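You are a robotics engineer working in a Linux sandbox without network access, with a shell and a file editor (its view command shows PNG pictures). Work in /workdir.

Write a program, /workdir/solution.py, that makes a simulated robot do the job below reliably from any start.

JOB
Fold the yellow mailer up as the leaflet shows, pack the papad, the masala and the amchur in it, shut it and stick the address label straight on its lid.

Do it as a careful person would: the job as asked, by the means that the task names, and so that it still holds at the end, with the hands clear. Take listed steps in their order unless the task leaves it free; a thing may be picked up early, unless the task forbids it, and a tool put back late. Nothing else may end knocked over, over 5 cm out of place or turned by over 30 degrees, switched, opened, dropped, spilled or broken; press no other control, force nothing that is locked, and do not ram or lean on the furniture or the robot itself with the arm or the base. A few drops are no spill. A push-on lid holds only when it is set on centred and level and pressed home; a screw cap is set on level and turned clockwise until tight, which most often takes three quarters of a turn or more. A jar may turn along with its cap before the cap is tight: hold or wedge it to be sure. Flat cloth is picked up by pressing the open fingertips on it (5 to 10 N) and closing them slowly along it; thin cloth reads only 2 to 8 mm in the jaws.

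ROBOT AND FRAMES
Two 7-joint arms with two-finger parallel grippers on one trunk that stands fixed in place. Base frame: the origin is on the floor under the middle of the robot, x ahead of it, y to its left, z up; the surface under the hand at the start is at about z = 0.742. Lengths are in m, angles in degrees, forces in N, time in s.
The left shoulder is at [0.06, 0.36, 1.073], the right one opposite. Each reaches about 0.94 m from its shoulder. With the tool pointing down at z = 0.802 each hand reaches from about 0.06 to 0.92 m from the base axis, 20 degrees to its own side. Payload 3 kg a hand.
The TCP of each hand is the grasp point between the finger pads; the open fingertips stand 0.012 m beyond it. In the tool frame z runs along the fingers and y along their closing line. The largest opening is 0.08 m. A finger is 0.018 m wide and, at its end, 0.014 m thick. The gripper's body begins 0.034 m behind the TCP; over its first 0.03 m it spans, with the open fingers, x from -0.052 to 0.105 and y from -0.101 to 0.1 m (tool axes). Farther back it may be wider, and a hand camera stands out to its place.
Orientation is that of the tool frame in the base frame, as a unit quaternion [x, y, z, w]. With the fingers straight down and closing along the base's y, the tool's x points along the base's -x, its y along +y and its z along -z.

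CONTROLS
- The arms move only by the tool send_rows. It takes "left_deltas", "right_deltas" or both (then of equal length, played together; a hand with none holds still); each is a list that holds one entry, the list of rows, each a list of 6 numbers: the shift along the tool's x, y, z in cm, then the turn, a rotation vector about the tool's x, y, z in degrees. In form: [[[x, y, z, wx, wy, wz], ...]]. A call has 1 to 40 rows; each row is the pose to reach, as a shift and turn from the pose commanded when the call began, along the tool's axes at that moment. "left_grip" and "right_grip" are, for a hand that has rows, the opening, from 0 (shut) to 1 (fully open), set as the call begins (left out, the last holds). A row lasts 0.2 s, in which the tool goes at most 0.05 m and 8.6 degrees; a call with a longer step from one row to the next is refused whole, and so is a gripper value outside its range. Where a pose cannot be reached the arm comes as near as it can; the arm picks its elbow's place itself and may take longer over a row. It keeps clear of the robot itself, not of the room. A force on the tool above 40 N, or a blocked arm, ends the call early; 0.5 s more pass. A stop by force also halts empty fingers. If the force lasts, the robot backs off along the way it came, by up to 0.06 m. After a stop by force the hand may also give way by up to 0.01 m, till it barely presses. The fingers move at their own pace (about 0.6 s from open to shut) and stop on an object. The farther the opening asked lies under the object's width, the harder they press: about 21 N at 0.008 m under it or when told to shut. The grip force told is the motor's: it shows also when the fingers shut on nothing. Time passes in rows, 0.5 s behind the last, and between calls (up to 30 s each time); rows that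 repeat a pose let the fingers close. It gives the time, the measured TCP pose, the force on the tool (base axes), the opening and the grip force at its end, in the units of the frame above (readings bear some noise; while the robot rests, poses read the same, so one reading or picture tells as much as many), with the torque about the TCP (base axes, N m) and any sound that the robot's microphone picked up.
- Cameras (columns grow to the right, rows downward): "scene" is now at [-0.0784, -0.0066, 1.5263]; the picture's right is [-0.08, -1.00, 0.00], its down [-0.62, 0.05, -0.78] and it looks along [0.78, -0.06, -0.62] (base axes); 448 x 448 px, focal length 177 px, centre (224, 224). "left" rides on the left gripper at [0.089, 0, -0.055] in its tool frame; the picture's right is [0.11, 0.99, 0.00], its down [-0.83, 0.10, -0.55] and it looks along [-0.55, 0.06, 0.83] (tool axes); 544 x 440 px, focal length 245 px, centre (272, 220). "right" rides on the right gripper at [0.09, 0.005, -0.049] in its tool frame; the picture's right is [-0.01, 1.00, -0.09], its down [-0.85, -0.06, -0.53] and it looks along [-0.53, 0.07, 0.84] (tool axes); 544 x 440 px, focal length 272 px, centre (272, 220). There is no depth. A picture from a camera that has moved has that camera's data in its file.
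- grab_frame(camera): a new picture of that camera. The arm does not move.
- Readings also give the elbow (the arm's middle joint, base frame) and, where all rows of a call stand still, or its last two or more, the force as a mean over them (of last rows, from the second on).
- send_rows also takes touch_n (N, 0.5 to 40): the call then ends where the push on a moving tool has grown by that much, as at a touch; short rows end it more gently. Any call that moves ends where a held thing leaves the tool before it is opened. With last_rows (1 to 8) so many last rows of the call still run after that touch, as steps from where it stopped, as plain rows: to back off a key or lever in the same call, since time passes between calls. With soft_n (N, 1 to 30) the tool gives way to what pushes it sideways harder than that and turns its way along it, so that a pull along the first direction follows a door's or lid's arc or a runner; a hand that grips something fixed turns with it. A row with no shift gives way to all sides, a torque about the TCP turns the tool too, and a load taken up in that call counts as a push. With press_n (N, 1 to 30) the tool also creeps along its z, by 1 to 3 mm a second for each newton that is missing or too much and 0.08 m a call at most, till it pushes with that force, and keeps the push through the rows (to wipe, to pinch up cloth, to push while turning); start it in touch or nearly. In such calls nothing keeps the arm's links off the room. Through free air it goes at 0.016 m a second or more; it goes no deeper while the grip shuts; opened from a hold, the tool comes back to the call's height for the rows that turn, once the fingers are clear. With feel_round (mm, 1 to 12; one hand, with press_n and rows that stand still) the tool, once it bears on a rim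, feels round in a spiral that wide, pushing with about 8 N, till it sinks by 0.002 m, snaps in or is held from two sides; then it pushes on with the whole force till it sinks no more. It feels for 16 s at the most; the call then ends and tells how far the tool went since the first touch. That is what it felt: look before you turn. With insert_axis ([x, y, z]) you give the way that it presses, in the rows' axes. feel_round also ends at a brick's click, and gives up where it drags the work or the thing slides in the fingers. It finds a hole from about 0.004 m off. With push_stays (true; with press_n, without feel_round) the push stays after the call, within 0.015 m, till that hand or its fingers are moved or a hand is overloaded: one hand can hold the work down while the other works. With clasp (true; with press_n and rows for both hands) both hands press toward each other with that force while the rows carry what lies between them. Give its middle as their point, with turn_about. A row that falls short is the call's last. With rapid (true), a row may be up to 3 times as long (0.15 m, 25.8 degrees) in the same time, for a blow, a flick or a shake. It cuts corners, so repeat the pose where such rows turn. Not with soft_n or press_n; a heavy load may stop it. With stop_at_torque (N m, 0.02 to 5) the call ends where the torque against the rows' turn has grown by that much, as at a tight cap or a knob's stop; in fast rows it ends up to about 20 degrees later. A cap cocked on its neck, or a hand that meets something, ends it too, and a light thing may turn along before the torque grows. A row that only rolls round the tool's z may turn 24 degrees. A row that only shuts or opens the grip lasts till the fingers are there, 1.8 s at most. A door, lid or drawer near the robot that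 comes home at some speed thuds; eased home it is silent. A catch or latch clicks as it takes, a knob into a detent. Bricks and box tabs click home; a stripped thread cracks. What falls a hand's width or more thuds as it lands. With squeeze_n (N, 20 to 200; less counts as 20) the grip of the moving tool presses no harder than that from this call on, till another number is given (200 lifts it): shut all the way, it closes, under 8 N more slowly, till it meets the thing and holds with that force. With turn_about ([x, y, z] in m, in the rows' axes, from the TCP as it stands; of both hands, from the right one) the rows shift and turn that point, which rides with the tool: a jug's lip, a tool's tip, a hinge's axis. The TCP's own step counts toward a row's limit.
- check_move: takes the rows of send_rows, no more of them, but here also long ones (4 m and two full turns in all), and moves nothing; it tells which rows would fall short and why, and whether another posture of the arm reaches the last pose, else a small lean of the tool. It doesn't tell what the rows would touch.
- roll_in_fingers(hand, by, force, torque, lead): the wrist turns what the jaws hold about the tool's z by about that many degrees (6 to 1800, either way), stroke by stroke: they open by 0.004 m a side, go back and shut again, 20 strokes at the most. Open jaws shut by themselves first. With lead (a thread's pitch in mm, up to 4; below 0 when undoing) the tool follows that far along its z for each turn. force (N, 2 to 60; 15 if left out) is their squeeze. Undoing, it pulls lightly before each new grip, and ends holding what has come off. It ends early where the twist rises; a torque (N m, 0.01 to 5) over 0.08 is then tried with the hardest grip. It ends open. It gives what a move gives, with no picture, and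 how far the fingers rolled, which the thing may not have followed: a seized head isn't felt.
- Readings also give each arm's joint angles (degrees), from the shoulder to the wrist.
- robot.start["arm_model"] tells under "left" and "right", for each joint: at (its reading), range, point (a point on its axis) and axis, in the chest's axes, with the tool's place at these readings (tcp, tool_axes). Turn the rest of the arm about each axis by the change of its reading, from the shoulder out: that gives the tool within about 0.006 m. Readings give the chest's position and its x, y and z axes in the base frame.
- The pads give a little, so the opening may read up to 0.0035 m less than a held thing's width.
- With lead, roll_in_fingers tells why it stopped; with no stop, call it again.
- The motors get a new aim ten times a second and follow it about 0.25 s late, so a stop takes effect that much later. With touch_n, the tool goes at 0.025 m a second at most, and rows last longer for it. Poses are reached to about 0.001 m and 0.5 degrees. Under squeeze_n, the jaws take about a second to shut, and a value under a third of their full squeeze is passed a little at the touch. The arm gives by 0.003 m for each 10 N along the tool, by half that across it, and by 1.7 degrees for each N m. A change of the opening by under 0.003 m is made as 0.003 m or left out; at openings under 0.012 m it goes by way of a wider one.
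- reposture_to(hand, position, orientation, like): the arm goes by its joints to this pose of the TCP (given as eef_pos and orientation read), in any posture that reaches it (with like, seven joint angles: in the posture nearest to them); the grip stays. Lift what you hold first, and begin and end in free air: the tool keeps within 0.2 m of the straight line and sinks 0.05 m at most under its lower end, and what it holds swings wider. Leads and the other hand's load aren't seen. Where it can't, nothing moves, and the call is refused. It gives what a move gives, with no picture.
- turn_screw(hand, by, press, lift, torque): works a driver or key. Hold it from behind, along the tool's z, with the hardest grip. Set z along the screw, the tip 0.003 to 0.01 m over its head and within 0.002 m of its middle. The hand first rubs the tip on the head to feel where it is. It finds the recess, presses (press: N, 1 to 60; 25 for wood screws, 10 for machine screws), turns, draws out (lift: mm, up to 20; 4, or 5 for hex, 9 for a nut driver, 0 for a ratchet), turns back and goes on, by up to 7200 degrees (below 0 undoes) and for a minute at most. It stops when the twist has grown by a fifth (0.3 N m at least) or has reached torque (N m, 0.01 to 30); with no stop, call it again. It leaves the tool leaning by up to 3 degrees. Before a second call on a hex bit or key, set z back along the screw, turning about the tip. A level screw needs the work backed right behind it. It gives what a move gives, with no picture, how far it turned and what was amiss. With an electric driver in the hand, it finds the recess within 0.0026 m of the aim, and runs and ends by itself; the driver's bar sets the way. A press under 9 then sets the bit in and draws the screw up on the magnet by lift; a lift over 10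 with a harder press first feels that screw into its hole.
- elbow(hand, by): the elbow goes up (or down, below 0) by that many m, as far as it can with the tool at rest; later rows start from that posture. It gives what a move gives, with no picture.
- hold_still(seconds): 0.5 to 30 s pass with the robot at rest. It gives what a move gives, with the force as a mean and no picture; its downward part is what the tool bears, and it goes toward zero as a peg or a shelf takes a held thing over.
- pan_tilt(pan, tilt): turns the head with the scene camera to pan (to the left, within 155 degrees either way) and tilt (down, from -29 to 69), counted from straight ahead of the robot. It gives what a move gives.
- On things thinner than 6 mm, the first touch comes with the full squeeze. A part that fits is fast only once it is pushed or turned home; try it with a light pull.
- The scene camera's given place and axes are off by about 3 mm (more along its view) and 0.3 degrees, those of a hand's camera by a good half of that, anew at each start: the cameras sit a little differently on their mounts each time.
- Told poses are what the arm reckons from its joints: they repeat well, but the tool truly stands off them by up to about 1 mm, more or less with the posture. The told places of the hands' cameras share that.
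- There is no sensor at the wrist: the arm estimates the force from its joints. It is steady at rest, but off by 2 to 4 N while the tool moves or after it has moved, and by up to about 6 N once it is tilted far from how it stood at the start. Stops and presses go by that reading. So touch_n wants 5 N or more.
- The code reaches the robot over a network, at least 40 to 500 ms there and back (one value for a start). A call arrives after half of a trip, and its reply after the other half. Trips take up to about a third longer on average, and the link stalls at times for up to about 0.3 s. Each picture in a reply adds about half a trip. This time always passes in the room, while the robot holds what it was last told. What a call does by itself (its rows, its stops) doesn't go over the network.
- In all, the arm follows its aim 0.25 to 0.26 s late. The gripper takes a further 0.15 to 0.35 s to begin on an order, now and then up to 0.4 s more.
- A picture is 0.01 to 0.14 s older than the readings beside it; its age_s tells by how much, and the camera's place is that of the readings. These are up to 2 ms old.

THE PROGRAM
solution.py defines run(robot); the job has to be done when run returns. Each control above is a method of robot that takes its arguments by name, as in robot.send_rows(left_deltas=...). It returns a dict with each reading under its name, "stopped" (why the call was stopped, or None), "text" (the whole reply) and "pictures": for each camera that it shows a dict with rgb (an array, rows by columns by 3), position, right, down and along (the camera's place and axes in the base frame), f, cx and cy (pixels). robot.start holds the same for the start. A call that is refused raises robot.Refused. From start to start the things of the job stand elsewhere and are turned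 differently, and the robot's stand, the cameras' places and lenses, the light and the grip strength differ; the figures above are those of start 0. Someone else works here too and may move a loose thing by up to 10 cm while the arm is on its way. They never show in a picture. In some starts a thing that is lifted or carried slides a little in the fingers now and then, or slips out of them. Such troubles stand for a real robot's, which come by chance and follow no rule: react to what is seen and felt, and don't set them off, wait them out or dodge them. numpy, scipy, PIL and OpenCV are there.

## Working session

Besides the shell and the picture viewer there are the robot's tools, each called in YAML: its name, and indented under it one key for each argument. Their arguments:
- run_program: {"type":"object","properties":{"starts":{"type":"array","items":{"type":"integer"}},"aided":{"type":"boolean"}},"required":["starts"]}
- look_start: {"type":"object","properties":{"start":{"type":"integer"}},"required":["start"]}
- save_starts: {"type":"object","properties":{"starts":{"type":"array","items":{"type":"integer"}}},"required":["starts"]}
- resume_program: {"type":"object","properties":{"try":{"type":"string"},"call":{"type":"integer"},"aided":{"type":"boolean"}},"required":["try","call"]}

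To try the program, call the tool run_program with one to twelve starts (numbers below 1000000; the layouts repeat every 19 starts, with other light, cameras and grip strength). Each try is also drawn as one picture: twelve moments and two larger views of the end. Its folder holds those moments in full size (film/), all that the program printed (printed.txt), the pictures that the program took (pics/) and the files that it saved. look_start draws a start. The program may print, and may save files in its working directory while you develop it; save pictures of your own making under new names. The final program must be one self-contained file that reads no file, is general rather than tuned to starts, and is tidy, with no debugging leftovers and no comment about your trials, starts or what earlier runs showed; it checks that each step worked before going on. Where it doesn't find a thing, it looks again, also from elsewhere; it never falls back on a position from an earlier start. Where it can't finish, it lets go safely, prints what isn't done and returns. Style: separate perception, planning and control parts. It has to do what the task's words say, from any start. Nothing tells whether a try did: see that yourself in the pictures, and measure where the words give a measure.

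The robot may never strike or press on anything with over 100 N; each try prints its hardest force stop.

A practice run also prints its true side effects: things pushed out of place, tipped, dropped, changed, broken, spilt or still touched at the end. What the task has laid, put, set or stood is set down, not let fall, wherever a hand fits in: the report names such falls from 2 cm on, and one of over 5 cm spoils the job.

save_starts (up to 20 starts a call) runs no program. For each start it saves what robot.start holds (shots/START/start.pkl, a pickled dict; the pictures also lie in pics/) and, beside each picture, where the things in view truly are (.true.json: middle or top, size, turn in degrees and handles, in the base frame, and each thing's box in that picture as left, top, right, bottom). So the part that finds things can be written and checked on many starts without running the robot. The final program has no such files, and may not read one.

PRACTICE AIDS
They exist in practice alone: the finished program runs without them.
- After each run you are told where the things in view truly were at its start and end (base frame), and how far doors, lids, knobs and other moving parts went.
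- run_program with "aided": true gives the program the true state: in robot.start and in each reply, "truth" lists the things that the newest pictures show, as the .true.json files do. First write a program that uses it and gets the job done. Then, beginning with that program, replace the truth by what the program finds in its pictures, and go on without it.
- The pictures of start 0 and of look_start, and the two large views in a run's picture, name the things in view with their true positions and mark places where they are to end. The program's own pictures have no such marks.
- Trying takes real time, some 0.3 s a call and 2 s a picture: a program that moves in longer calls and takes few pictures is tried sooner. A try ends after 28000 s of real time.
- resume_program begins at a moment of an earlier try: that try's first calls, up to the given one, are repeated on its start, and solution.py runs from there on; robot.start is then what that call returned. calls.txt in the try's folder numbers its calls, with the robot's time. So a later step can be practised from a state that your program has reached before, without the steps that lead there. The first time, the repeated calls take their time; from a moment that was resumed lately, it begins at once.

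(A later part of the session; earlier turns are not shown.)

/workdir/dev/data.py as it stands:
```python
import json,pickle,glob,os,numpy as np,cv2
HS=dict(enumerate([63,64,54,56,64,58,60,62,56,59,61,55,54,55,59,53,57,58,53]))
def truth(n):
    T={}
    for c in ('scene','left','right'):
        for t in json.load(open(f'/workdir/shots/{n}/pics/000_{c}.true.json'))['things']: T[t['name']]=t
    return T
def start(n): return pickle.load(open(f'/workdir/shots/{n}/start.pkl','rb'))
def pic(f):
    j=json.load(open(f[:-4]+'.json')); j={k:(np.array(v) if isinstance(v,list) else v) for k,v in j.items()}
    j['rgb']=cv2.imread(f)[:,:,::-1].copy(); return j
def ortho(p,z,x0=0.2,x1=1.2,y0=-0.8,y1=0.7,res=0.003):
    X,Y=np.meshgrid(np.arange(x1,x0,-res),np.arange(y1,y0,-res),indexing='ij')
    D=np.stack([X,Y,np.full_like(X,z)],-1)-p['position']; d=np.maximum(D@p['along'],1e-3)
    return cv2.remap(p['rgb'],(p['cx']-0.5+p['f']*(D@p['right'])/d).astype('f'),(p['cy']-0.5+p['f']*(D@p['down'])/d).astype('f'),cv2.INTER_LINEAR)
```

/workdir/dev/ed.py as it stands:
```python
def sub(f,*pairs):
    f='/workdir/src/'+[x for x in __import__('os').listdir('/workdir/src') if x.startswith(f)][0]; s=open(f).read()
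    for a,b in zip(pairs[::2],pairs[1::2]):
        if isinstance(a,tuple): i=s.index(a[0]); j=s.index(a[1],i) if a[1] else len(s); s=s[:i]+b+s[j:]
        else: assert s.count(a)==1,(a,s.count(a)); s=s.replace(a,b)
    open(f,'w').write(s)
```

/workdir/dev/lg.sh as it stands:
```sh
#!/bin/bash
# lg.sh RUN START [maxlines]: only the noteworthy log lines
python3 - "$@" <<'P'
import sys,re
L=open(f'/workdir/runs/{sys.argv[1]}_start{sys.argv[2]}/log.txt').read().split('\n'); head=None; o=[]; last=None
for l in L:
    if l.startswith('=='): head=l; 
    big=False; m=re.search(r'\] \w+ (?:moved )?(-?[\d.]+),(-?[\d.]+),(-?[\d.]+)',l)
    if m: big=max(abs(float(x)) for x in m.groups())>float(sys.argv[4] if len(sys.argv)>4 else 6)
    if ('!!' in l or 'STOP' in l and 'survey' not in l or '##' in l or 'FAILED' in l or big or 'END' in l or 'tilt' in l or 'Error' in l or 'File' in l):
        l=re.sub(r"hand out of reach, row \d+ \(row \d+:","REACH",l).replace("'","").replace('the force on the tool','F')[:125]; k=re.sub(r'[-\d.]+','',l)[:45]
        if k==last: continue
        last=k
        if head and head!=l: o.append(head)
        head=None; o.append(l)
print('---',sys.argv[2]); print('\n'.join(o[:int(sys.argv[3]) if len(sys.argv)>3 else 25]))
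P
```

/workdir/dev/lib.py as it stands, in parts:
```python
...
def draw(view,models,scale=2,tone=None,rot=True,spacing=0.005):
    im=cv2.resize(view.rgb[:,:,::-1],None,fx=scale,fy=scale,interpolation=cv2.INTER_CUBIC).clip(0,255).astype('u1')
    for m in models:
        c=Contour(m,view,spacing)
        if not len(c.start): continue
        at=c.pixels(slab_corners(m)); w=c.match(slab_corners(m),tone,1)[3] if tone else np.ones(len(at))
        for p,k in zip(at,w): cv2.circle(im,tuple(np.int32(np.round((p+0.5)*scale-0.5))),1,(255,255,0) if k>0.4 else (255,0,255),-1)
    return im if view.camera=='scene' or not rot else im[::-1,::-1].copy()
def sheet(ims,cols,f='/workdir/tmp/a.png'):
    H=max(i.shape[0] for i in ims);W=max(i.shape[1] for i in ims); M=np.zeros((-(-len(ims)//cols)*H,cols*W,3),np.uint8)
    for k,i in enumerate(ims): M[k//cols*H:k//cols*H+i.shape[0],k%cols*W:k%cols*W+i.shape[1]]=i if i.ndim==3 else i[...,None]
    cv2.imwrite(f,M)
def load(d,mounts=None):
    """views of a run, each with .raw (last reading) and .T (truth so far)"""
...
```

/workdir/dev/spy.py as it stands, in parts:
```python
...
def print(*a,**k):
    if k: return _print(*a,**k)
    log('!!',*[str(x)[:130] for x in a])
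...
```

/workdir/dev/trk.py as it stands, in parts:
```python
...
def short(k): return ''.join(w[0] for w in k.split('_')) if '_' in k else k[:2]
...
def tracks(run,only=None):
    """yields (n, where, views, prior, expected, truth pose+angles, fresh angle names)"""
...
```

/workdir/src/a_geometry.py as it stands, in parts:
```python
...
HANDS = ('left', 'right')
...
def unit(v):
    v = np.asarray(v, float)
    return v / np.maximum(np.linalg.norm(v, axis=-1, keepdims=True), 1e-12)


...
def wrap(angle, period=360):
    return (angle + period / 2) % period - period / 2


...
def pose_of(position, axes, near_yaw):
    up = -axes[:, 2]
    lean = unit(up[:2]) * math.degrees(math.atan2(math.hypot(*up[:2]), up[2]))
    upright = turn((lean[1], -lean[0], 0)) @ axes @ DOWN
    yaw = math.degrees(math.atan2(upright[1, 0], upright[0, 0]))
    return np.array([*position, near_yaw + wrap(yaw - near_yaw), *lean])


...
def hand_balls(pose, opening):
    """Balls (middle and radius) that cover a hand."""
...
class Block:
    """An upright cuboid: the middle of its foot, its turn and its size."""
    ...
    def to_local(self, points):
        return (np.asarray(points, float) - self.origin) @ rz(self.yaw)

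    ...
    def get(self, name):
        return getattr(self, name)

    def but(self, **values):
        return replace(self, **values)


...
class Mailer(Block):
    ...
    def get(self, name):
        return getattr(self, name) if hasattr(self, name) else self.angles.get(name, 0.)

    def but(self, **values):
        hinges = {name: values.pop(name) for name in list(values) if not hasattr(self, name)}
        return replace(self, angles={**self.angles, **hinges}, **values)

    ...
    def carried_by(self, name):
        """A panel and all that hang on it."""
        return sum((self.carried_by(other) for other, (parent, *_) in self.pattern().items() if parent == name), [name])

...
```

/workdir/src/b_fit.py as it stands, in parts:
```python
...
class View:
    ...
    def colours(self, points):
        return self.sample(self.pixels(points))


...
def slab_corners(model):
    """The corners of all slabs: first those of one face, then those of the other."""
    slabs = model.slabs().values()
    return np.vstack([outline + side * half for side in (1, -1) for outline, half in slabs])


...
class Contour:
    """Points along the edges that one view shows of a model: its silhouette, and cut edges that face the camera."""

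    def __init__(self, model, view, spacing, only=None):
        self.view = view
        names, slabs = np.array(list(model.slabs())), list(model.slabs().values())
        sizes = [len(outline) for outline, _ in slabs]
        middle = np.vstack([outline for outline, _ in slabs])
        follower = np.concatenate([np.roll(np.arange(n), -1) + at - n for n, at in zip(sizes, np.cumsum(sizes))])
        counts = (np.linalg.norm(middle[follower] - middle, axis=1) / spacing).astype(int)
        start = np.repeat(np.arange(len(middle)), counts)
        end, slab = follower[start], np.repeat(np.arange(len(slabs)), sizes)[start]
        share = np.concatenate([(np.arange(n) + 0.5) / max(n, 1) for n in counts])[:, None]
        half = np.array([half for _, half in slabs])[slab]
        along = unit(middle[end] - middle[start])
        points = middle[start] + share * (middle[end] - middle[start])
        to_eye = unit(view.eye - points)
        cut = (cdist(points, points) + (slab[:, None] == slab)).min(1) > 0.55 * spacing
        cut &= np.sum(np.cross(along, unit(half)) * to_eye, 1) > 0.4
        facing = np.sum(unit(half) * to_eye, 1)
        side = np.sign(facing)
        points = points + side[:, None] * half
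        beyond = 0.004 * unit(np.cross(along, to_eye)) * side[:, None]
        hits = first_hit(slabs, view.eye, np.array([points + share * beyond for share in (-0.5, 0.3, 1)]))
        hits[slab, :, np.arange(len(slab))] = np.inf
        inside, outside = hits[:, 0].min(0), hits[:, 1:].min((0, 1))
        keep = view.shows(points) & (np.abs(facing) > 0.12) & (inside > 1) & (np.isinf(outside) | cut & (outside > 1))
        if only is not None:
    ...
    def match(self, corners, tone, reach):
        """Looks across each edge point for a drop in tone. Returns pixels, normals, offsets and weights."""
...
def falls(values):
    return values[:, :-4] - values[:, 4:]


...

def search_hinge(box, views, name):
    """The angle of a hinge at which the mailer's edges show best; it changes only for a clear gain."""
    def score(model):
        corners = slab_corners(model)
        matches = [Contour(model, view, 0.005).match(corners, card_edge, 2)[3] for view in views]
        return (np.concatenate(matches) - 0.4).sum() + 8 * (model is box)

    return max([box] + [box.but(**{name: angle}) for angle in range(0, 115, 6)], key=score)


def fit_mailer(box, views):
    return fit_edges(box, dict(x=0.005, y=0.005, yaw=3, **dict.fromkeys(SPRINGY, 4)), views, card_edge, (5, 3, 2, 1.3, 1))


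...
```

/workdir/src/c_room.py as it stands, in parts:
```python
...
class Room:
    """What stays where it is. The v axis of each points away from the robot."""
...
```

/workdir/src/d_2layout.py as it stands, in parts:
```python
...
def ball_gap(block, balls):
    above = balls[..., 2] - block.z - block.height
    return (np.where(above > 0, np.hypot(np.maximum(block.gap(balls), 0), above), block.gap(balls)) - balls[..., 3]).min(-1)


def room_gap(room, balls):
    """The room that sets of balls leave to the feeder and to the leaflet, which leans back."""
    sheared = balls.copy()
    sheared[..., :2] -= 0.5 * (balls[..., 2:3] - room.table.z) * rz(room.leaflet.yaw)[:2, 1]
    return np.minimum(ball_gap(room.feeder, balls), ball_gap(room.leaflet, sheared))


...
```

View /workdir/tmp/a.png

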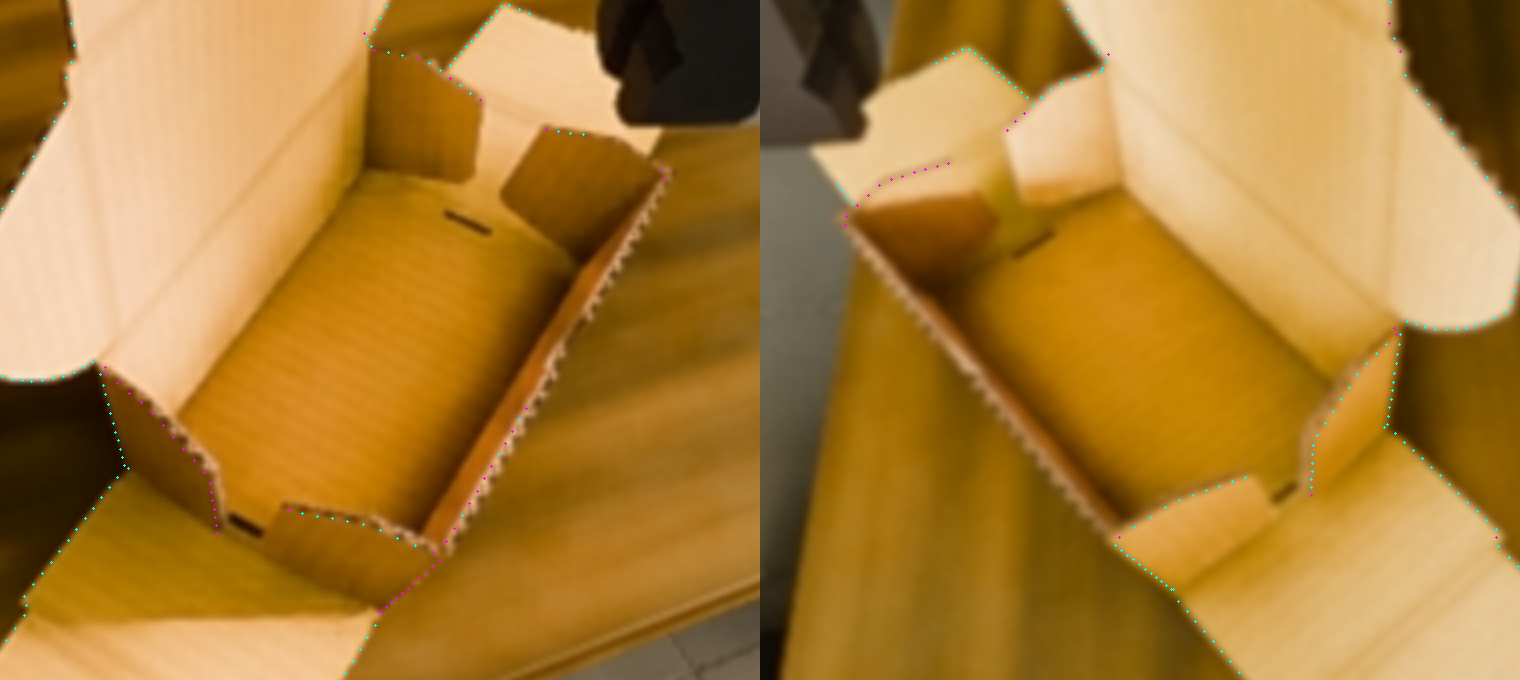

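```bash
cd /workdir && python3 - <<'P'
exec(open('dev/ed.py').read())
sub('b_','''        cut &= np.sum(np.cross(along, unit(half)) * to_eye, 1) > 0.4
''','',
'its silhouette, and cut edges that face the camera.','its silhouette, and other edges that are no creases.',
('def search_hinge','def fit_mailer'),
'''def any_edge(view, colours):
    return np.linalg.norm(falls(colours), axis=-1) / (0.06 * np.linalg.norm(colours.mean(1, keepdims=True), axis=-1) + 3)


def panel_quality(box, views, name):
    """How well the edges show of a panel and of all that hangs on it."""
    corners, panels = slab_corners(box), box.carried_by(name)
    weights = np.concatenate([Contour(box, view, 0.005, panels).match(corners, any_edge, 1.5)[3] for view in views])
    return (weights.sum() + 4) / (len(weights) + 10)


''')
P
cat > tmp/t4.py <<'P'
exec(open('/workdir/dev/trk.py').read())
import collections
D=collections.defaultdict(list)
for run in sys.argv[1].split(','):
  b=last=old=None
  for n,w,views,prior,e,t,A,T in tracks(run):
    if 'withd' in w and n>200: break
    if not w.startswith('watch'): continue
    b=(b or t).but(x=t.x,y=t.y,yaw=t.yaw).but(**e)
    b,f=fit_mailer(b,views)
    if len(e)<=2 and old:
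      for k in e:
        b0,f0=fit_mailer(old[0].but(**e),old[1])
        q=lambda b,v:f'{panel_quality(b,v,k)*100:.0f}'
        D[short(k)+str(e[k])].append(f'{q(b,views)}>{q(b.but(**{k:0}),views)}/{q(b0,old[1])}<{q(*old)}')
    old=b,views
for k in D: print(k,*D[k])
P
export OMP_NUM_THREADS=1; python3 tmp/t4.py 070_20,070_11,068_16,070_14,070_19 > tmp/o1 2>&1 & python3 tmp/t4.py 067_3,068_12,068_1,068_0 > tmp/o2 2>&1; wait; paste tmp/o1 tmp/o2
```

```text
fr82 89>32/22<92 87>27/29<91 89>34/27<92 87>29/27<91 84>29/24<91	fr82 75>22/24<91 82>38/20<92 89>29/23<93 90>30/21<90
ba82 90>27/36<95 90>20/30<95 89>27/38<95 90>28/36<96 88>19/31<95	ba82 89>22/32<94 87>28/36<94 90>26/32<94 87>24/34<95
li4 91>47/28<95 90>40/29<95 91>45/33<96 90>53/33<96 87>48/28<96	li4 88>47/28<93 89>59/30<94 90>45/29<94 88>48/31<95
rbe81 74>36/35<82 74>36/30<83 75>40/32<75 76>38/31<83 75>38/24<86	rbe81 85>40/34<85 76>38/32<79 77>38/33<84 72>33/31<80
rfe81 75>43/41<78 77>48/34<72 71>45/30<79 73>46/37<73 83>46/35<64	rfe81 87>46/42<72 75>45/33<63 75>43/40<76 70>42/37<73
lbe81 71>38/33<87 71>30/37<84 80>34/30<83 78>35/32<87 75>27/30<89	lbe81 78>32/37<87 76>35/33<77 80>31/33<86 67>30/29<80
lfe81 75>42/44<80 72>43/37<70 75>50/33<77 79>48/44<75 63>47/35<79	lfe81 79>45/44<65 81>42/40<71 80>42/42<75 76>46/40<68
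rw90 76>36/43<89 80>37/38<83 77>37/34<89 81>35/34<89 71>25/32<87	rw90 83>41/39<87 80>37/38<89
lw90 73>40/29<86 71>38/36<86 75>37/37<85 74>32/37<87 81>33/23<91	lw90 77>33/38<84 71>28/33<82
li9 87>30/38<84 84>27/38<81 85>28/42<82 83>31/40<81 82>28/40<83	li9 85>31/43<84 86>30/34<85
fl76 92>35/25<89 94>37/22<84 91>40/25<80 94>36/22<83 81>32/19<86	fl76 91>36/25<86 94>42/21<89
li90 85>32/40<87 87>27/36<84 83>29/34<85 88>30/47<83 86>27/24<82	li90 92>32/27<85 93>31/54<86
fl90 29>31/44<92 35>26/37<94 28>28/37<91 37>24/46<94 35>22/36<81	fl90 40>26/38<91 40>24/42<94
```

```bash
cd /workdir && grep -H "held thing" runs/0[5-7]*/log.txt | grep -v "tuck\|lock\|roll_side" | cut -c1-150; python3 - <<'P'
import json,numpy as np
exec(open('/workdir/src/a_geometry.py').read())
for run in ('067_start3','068_start12','068_start16','070_start20','070_start11','070_start14','070_start19'):
    T={}
    for l in open(f'/workdir/runs/{run}/raw.jsonl'):
        r=json.loads(l); T.update({t['name']:t for t in r.get('truth',[])})
    m=T['yellow mailer']; b=Block(*m['centre'][:2],m['foot_top_z'][0],m['yaw'],1,1,1)
    print(run,m['size'][:2],*[f"{k[:7]} {(b.to_local(T[k]['centre'])*1000).round().astype(int).tolist()} {wrap(T[k]['yaw']-m['yaw'],90):.0f}" for k in T if any(w in k for w in ('address label','papad','masala','amchur'))])
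P
```

```text
runs/055_start3/log.txt:STOP in row 3 (right hand): the held thing left the tool; the commanded pose is now the measured one
067_start3 [0.177, 0.106] papad [42, 4, 13] 1 masala [-51, 2, 13] 1 amchur [-3, 3, 13] 1 address [20, 0, 57] 0
068_start12 [0.19, 0.102] papad [51, 1, 12] -1 masala [-54, -1, 13] 0 amchur [0, -2, 13] 0 address [22, -1, 54] 0
068_start16 [0.163, 0.112] papad [34, 2, 11] 1 masala [-50, -2, 12] 1 amchur [-5, -2, 21] 1 address [20, -1, 58] 0
070_start20 [0.176, 0.109] papad [44, 4, 12] 0 masala [-47, 1, 13] 0 amchur [2, 3, 13] 1 address [21, 2, 65] 0
070_start11 [0.174, 0.106] papad [41, 13, 13] 12 masala [-46, -9, 14] 12 amchur [-1, 4, 13] 12 address [172, -41, 244] -27
070_start14 [0.181, 0.106] papad [47, 2, 11] 0 masala [-51, -1, 13] 1 amchur [-1, 0, 12] 0 address [195, 0, 241] -38
070_start19 [0.189, 0.105] papad [49, 3, 12] 0 masala [-56, -1, 13] 0 amchur [-2, 2, 14] 0 address [210, -153, 1] 36
```

```bash
cd /workdir && dev/lg.sh 070 4; dev/lg.sh 070 13; python3 - <<'P'
import json,numpy as np,pickle
exec(open('/workdir/dev/lib.py').read())
for run in ('070_start4','068_start0'):
    d=pickle.load(open(f'/workdir/runs/{run}/state2.pkl','rb')); room=Room(*[Block(**b) for b in d['room']]); print(run,d['station'],d['box']['x'],d['box']['y'],d['box']['yaw'])
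    for l in open(f'/workdir/runs/{run}/raw.jsonl'):
        r=json.loads(l)
        if r['where'] and r['where'][0].startswith('slide') and 'left_eef_pos' in r:
            P={h:pose_of(np.array(r[h+'_eef_pos']),Rotation.from_quat(r[h+'_orientation']).as_matrix(),0) for h in HANDS}
            if P['left'][2]<0.765: print(r['n'],r['where'][0],*[f"{h[0]} {P[h][:4].round(3).tolist()} F{r[h+'_force']} gap f{ball_gap(room.feeder,hand_balls(P[h],0.008))*1000:.0f} a{room_gap(room,hand_balls(P[h],0.008))*1000:.0f}" for h in HANDS],[round(x) for x in r['right_joint angles']] if r['stopped'] else '',(r['stopped'] or '')[:30])
P
```

```text
--- 4
== 2 @65 t=136 drag
[80] watch -0.9,-12.5,-0.9
[85] STOP [slide+6, drag+8] in row 19 (right hand): F passed its limit at 4
!! drag: stopped in row 19 (right hand): F passed its limit at 40 N (the readings are from after the stop); the c
[91] watch 19.3,-61.7,3.0
[99] STOP [slide+6, drag+8] in row 19 (right hand): F passed its limit at 4
!! drag: stopped in row 19 (right hand): F passed its limit at 40 N (the readings are from after the stop); the c
[105] watch -9.4,-15.5,-1.0
[113] STOP [slide+6, drag+8] in row 20 (right hand): F passed its limit at 4
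!! drag: stopped in row 20 (right hand): F passed its limit at 40 N (the readings are from after the stop); the c
[119] watch -3.1,20.0,-1.0
FAILED drag
--- 13
== 2 @64 t=128 drag
[79] watch 9.0,-6.9,9.1
== 4 @140 t=294 fold_back
[149] ## [feel_table+2, feel_table+1] left hand out of reach,  row 6 (row 6: the arm is stretched; short by 0.016 m and 0.0 d
!! fold_back: an arm does not reach
[172] ## [feel_table+2, feel_table+1] left hand out of reach,  row 6 (row 6: the arm is stretched; short by 0.016 m and 0.0 d
!! fold_back: an arm does not reach
[196] ## [feel_table+2, feel_table+1] left hand out of reach,  row 6 (row 6: the arm is stretched; short by 0.017 m and 0.0 d
!! fold_back: an arm does not reach
[206] ## [withdraw+4] left hand out of reach,  row 9 (row 9: the arm is stretched; short by 0.006 m and 0.0 degrees)
FAILED fold_back
070_start4 [ 5.24834416e-01  1.59965536e-02 -6.50000000e+01] 0.4490727345257476 -0.036400179960632974 -78.9431012951806
72 slide+5 l [0.49, 0.071, 0.757, -96.838] F[0.4, -0.1, 2.1] gap f295 a217 r [0.466, -0.132, 0.757, 82.923] F[-2.0, -0.2, 0.9] gap f49 a49  
73 slide+5 l [0.49, 0.071, 0.753, -96.838] F[-1.7, 2.8, 5.9] gap f295 a215 r [0.466, -0.132, 0.753, 83.0] F[-3.0, -1.3, 9.2] gap f49 a49  
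74 slide+6 l [0.539, 0.131, 0.752, -82.837] F[-4.0, -3.0, 6.7] gap f338 a149 r [0.564, -0.073, 0.753, 96.838] F[-1.4, -5.8, 8.4] gap f62 a62  
83 slide+5 l [0.544, 0.125, 0.756, -91.545] F[0.1, 0.6, 1.9] gap f333 a150 r [0.538, -0.079, 0.757, 88.698] F[0.0, 0.4, 0.3] gap f69 a69  
84 slide+5 l [0.544, 0.125, 0.753, -91.545] F[-2.3, 0.1, 8.9] gap f333 a148 r [0.538, -0.079, 0.753, 88.698] F[-1.0, -0.1, 8.8] gap f69 a69  
85 slide+6 l [0.47, 0.076, 0.753, -91.545] F[0.5, 0.6, 1.3] gap f306 a232 r [0.466, -0.127, 0.753, 88.617] F[-0.7, 0.7, 2.0] gap f48 a48 [-24, 40, 40, 137, -62, 17, -20] stopped in row 19 (right hand)
97 slide+5 l [0.491, 0.087, 0.757, -90.081] F[-0.1, -1.1, 1.1] gap f309 a210 r [0.49, -0.118, 0.757, 90.081] F[0.0, -0.3, 0.3] gap f46 a46  
98 slide+5 l [0.491, 0.086, 0.753, -90.081] F[-2.9, 0.9, 8.8] gap f308 a209 r [0.49, -0.119, 0.753, 90.081] F[-2.8, -2.6, 8.6] gap f46 a46  
99 slide+6 l [0.469, 0.088, 0.753, -89.919] F[1.3, -0.3, 0.8] gap f317 a229 r [0.469, -0.118, 0.753, 90.081] F[-0.5, 0.0, 0.0] gap f54 a54 [-22, 40, 39, 137, -58, 16, -23] stopped in row 19 (right hand)
111 slide+5 l [0.473, 0.087, 0.756, -90.569] F[-0.7, -0.5, 0.9] gap f315 a227 r [0.472, -0.118, 0.756, 89.268] F[-0.2, -0.6, 1.8] gap f54 a54  
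112 slide+5 l [0.473, 0.087, 0.753, -90.569] F[-2.0, 0.3, 9.0] gap f315 a226 r [0.471, -0.117, 0.753, 89.431] F[-2.1, -3.1, 9.4] gap f55 a55  
113 slide+6 l [0.489, 0.096, 0.753, -90.407] F[0.3, -1.7, 0.9] gap f318 a208 r [0.488, -0.108, 0.753, 89.431] F[3.1, -1.5, 0.9] gap f57 a57 [-20, 41, 39, 133, -55, 18, -25] stopped in row 20 (right hand)
068_start0 [ 5.91227246e-01 -3.26317278e-02 -7.00000000e+01] 0.5198279810315661 -0.26024190972059086 -100.51063203497436
73 slide+5 l [0.576, -0.167, 0.763, -104.926] F[-0.5, -1.2, 1.5] gap f282 a249 r [0.523, -0.364, 0.763, 75.074] F[0.7, 0.0, 0.2] gap f115 a115  
74 slide+5 l [0.576, -0.166, 0.759, -104.926] F[-1.3, -0.1, 6.9] gap f282 a247 r [0.523, -0.363, 0.759, 75.074] F[-0.7, -0.8, 7.9] gap f115 a115  
75 slide+6 l [0.588, 0.012, 0.76, -83.324] F[-1.0, -3.9, 8.1] gap f460 a285 r [0.613, -0.19, 0.759, 96.838] F[0.6, -3.7, 5.3] gap f188 a188  
76 slide+6 l [0.589, 0.021, 0.76, -82.101] F[-1.3, -0.8, 3.4] gap f469 a291 r [0.616, -0.18, 0.759, 98.299] F[0.8, -1.0, 1.4] gap f196 a196 [-34, 54, 48, 114, -52, 36, -52] stopped in row 3 (right hand):
89 slide+5 l [0.608, 0.004, 0.762, -96.265] F[-1.4, -0.5, 1.7] gap f449 a256 r [0.586, -0.2, 0.762, 83.162] F[1.3, 0.3, 0.7] gap f205 a205  
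90 slide+5 l [0.608, 0.004, 0.759, -96.265] F[-2.7, 1.2, 8.3] gap f449 a254 r [0.586, -0.2, 0.759, 83.086] F[-1.0, -0.6, 7.4] gap f205 a205  
91 slide+6 l [0.608, 0.078, 0.759, -83.487] F[-0.2, -6.3, 6.6] gap f520 a306 r [0.632, -0.125, 0.759, 96.427] F[-0.8, -3.7, 6.6] gap f243 a198  
```

```bash
cd /workdir && ls runs/070_start4 | head -30; cat runs/070_start4/printed.txt | head; python3 - <<'P'
import json
for l in open('/workdir/runs/070_start4/raw.jsonl'):
    r=json.loads(l)
    if r['n'] in (73,74,84,85,98,99,112,113): print({k:v for k,v in r.items() if k in ('n','time','right_gripper_width','right_finger_force','left_gripper_width','right_joint angles','left_joint angles','right_ft_torque') or k not in ('call','where','truth','left_eef_pos','left_orientation','left_force','left_ft_torque','left_finger_force','left_elbow','right_eef_pos','right_orientation','right_force','right_elbow','chest position','chest axes','head pan, tilt','stopped')})
P
```

```text
calls.txt
film
film.png
log.txt
pics
printed.txt
raw.jsonl
solution.py
state1.pkl
state2.pkl
tracks.pkl
{'n': 73, 'time': 154.0, 'left_gripper_width': 0.0088, 'left_joint angles': [-104.9, -40.3, 142.5, 126.9, 70.3, 33.0, -115.9], 'right_ft_torque': [-0.35, 0.07, 0.19], 'right_gripper_width': 0.009, 'right_finger_force': 0.0, 'right_joint angles': [-24.8, 39.8, 39.8, 137.8, -65.4, 16.1, -11.6], "left joints allow a turn about the tool's z of": [100.0, -230.0], "right joints allow a turn about the tool's z of": [200.0, -200.0]}
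{'n': 74, 'time': 161.5, 'left_gripper_width': 0.0086, 'left_joint angles': [-110.2, -43.5, 139.0, 124.7, 73.1, 35.4, -110.8], 'right_ft_torque': [-0.11, 0.21, -0.11], 'right_gripper_width': 0.0086, 'right_finger_force': 0.1, 'right_joint angles': [-21.6, 53.8, 46.3, 116.3, -54.8, 32.0, -36.8], "left joints allow a turn about the tool's z of": [100.0, -230.0], "right joints allow a turn about the tool's z of": [200.0, -180.0]}
{'n': 84, 'time': 182.1, 'left_gripper_width': 0.0078, 'left_joint angles': [-24.0, 46.2, 41.4, 125.4, -52.0, 24.2, -35.1], 'right_ft_torque': [-0.23, 0.09, 0.14], 'right_gripper_width': 0.0078, 'right_finger_force': 0.0, 'right_joint angles': [-20.4, 49.2, 43.4, 122.1, -56.0, 26.4, -25.4], "left joints allow a turn about the tool's z of": [180.0, -230.0], "right joints allow a turn about the tool's z of": [220.0, -190.0]}
{'n': 85, 'time': 186.8, 'left_gripper_width': 0.0078, 'left_joint angles': [-15.4, 41.2, 38.6, 132.9, -56.0, 18.0, -22.0], 'right_ft_torque': [-0.06, 0.04, 0.01], 'right_gripper_width': 0.008, 'right_finger_force': 0.0, 'right_joint angles': [-24.4, 40.1, 40.4, 137.4, -61.6, 17.2, -20.0], "left joints allow a turn about the tool's z of": [190.0, -230.0], "right joints allow a turn about the tool's z of": [230.0, -190.0], 'stops so far': '1, the hardest at 40 N', 'stopped in row 19 (right hand)': 'the force on the tool passed its limit at 40 N (the readings are from after the stop); the commanded pose is now the measured one'}
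{'n': 98, 'time': 208.6, 'left_gripper_width': 0.0077, 'left_joint angles': [-11.7, 39.4, 34.2, 131.9, -46.5, 15.9, -29.4], 'right_ft_torque': [-0.07, 0.03, 0.16], 'right_gripper_width': 0.0088, 'right_finger_force': 0.1, 'right_joint angles': [-22.9, 41.9, 40.2, 133.4, -56.9, 18.7, -25.9], "left joints allow a turn about the tool's z of": [190.0, -230.0], "right joints allow a turn about the tool's z of": [230.0, -190.0], 'stops so far': '1, the hardest at 40 N'}
{'n': 99, 'time': 213.3, 'left_gripper_width': 0.0078, 'left_joint angles': [-10.5, 37.3, 33.0, 135.5, -47.6, 13.4, -27.0], 'right_ft_torque': [-0.28, 0.06, 0.02], 'right_gripper_width': 0.0088, 'right_finger_force': 0.0, 'right_joint angles': [-21.8, 39.8, 39.1, 136.7, -58.5, 16.3, -22.9], "left joints allow a turn about the tool's z of": [200.0, -230.0], "right joints allow a turn about the tool's z of": [230.0, -190.0], 'stops so far': '2, the hardest at 40 N', 'stopped in row 19 (right hand)': 'the force on the tool passed its limit at 40 N (the readings are from after the stop); the commanded pose is now the measured one'}
{'n': 112, 'time': 234.8, 'left_gripper_width': 0.0086, 'left_joint angles': [-6.8, 36.2, 30.2, 135.6, -41.0, 11.9, -32.5], 'right_ft_torque': [-0.14, 0.05, 0.1], 'right_gripper_width': 0.0077, 'right_finger_force': 0.1, 'right_joint angles': [-20.0, 39.2, 37.8, 136.4, -57.1, 15.9, -22.9], "left joints allow a turn about the tool's z of": [190.0, -230.0], "right joints allow a turn about the tool's z of": [230.0, -190.0], 'stops so far': '2, the hardest at 40 N'}
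{'n': 113, 'time': 239.7, 'left_gripper_width': 0.0086, 'left_joint angles': [-9.1, 37.1, 31.2, 134.0, -40.0, 13.4, -35.2], 'right_ft_torque': [-0.06, 0.5, 0.15], 'right_gripper_width': 0.0077, 'right_finger_force': 0.0, 'right_joint angles': [-19.8, 40.9, 38.8, 133.3, -55.2, 18.2, -24.7], "left joints allow a turn about the tool's z of": [190.0, -230.0], "right joints allow a turn about the tool's z of": [230.0, -190.0], 'stops so far': '3, the hardest at 40 N', 'stopped in row 20 (right hand)': 'the force on the tool passed its limit at 40 N (the readings are from after the stop); the commanded pose is now the measured one'}
```

```bash
cd /workdir && rm -f tmp/a.png && cat > tmp/t5.py <<'P'
exec(open('/workdir/dev/trk.py').read())
ims=[]
for a in sys.argv[1:]:
  run,ns=a.split(':')
  for n,w,views,prior,e,t,A,T in tracks(run,[int(a) for a in ns.split(',')]):
    ims+=[draw(v,[],1) for v in views]
sheet(ims,3)
P
python3 tmp/t5.py 070_4:91 068_0:82
```

```text
(no output)
```

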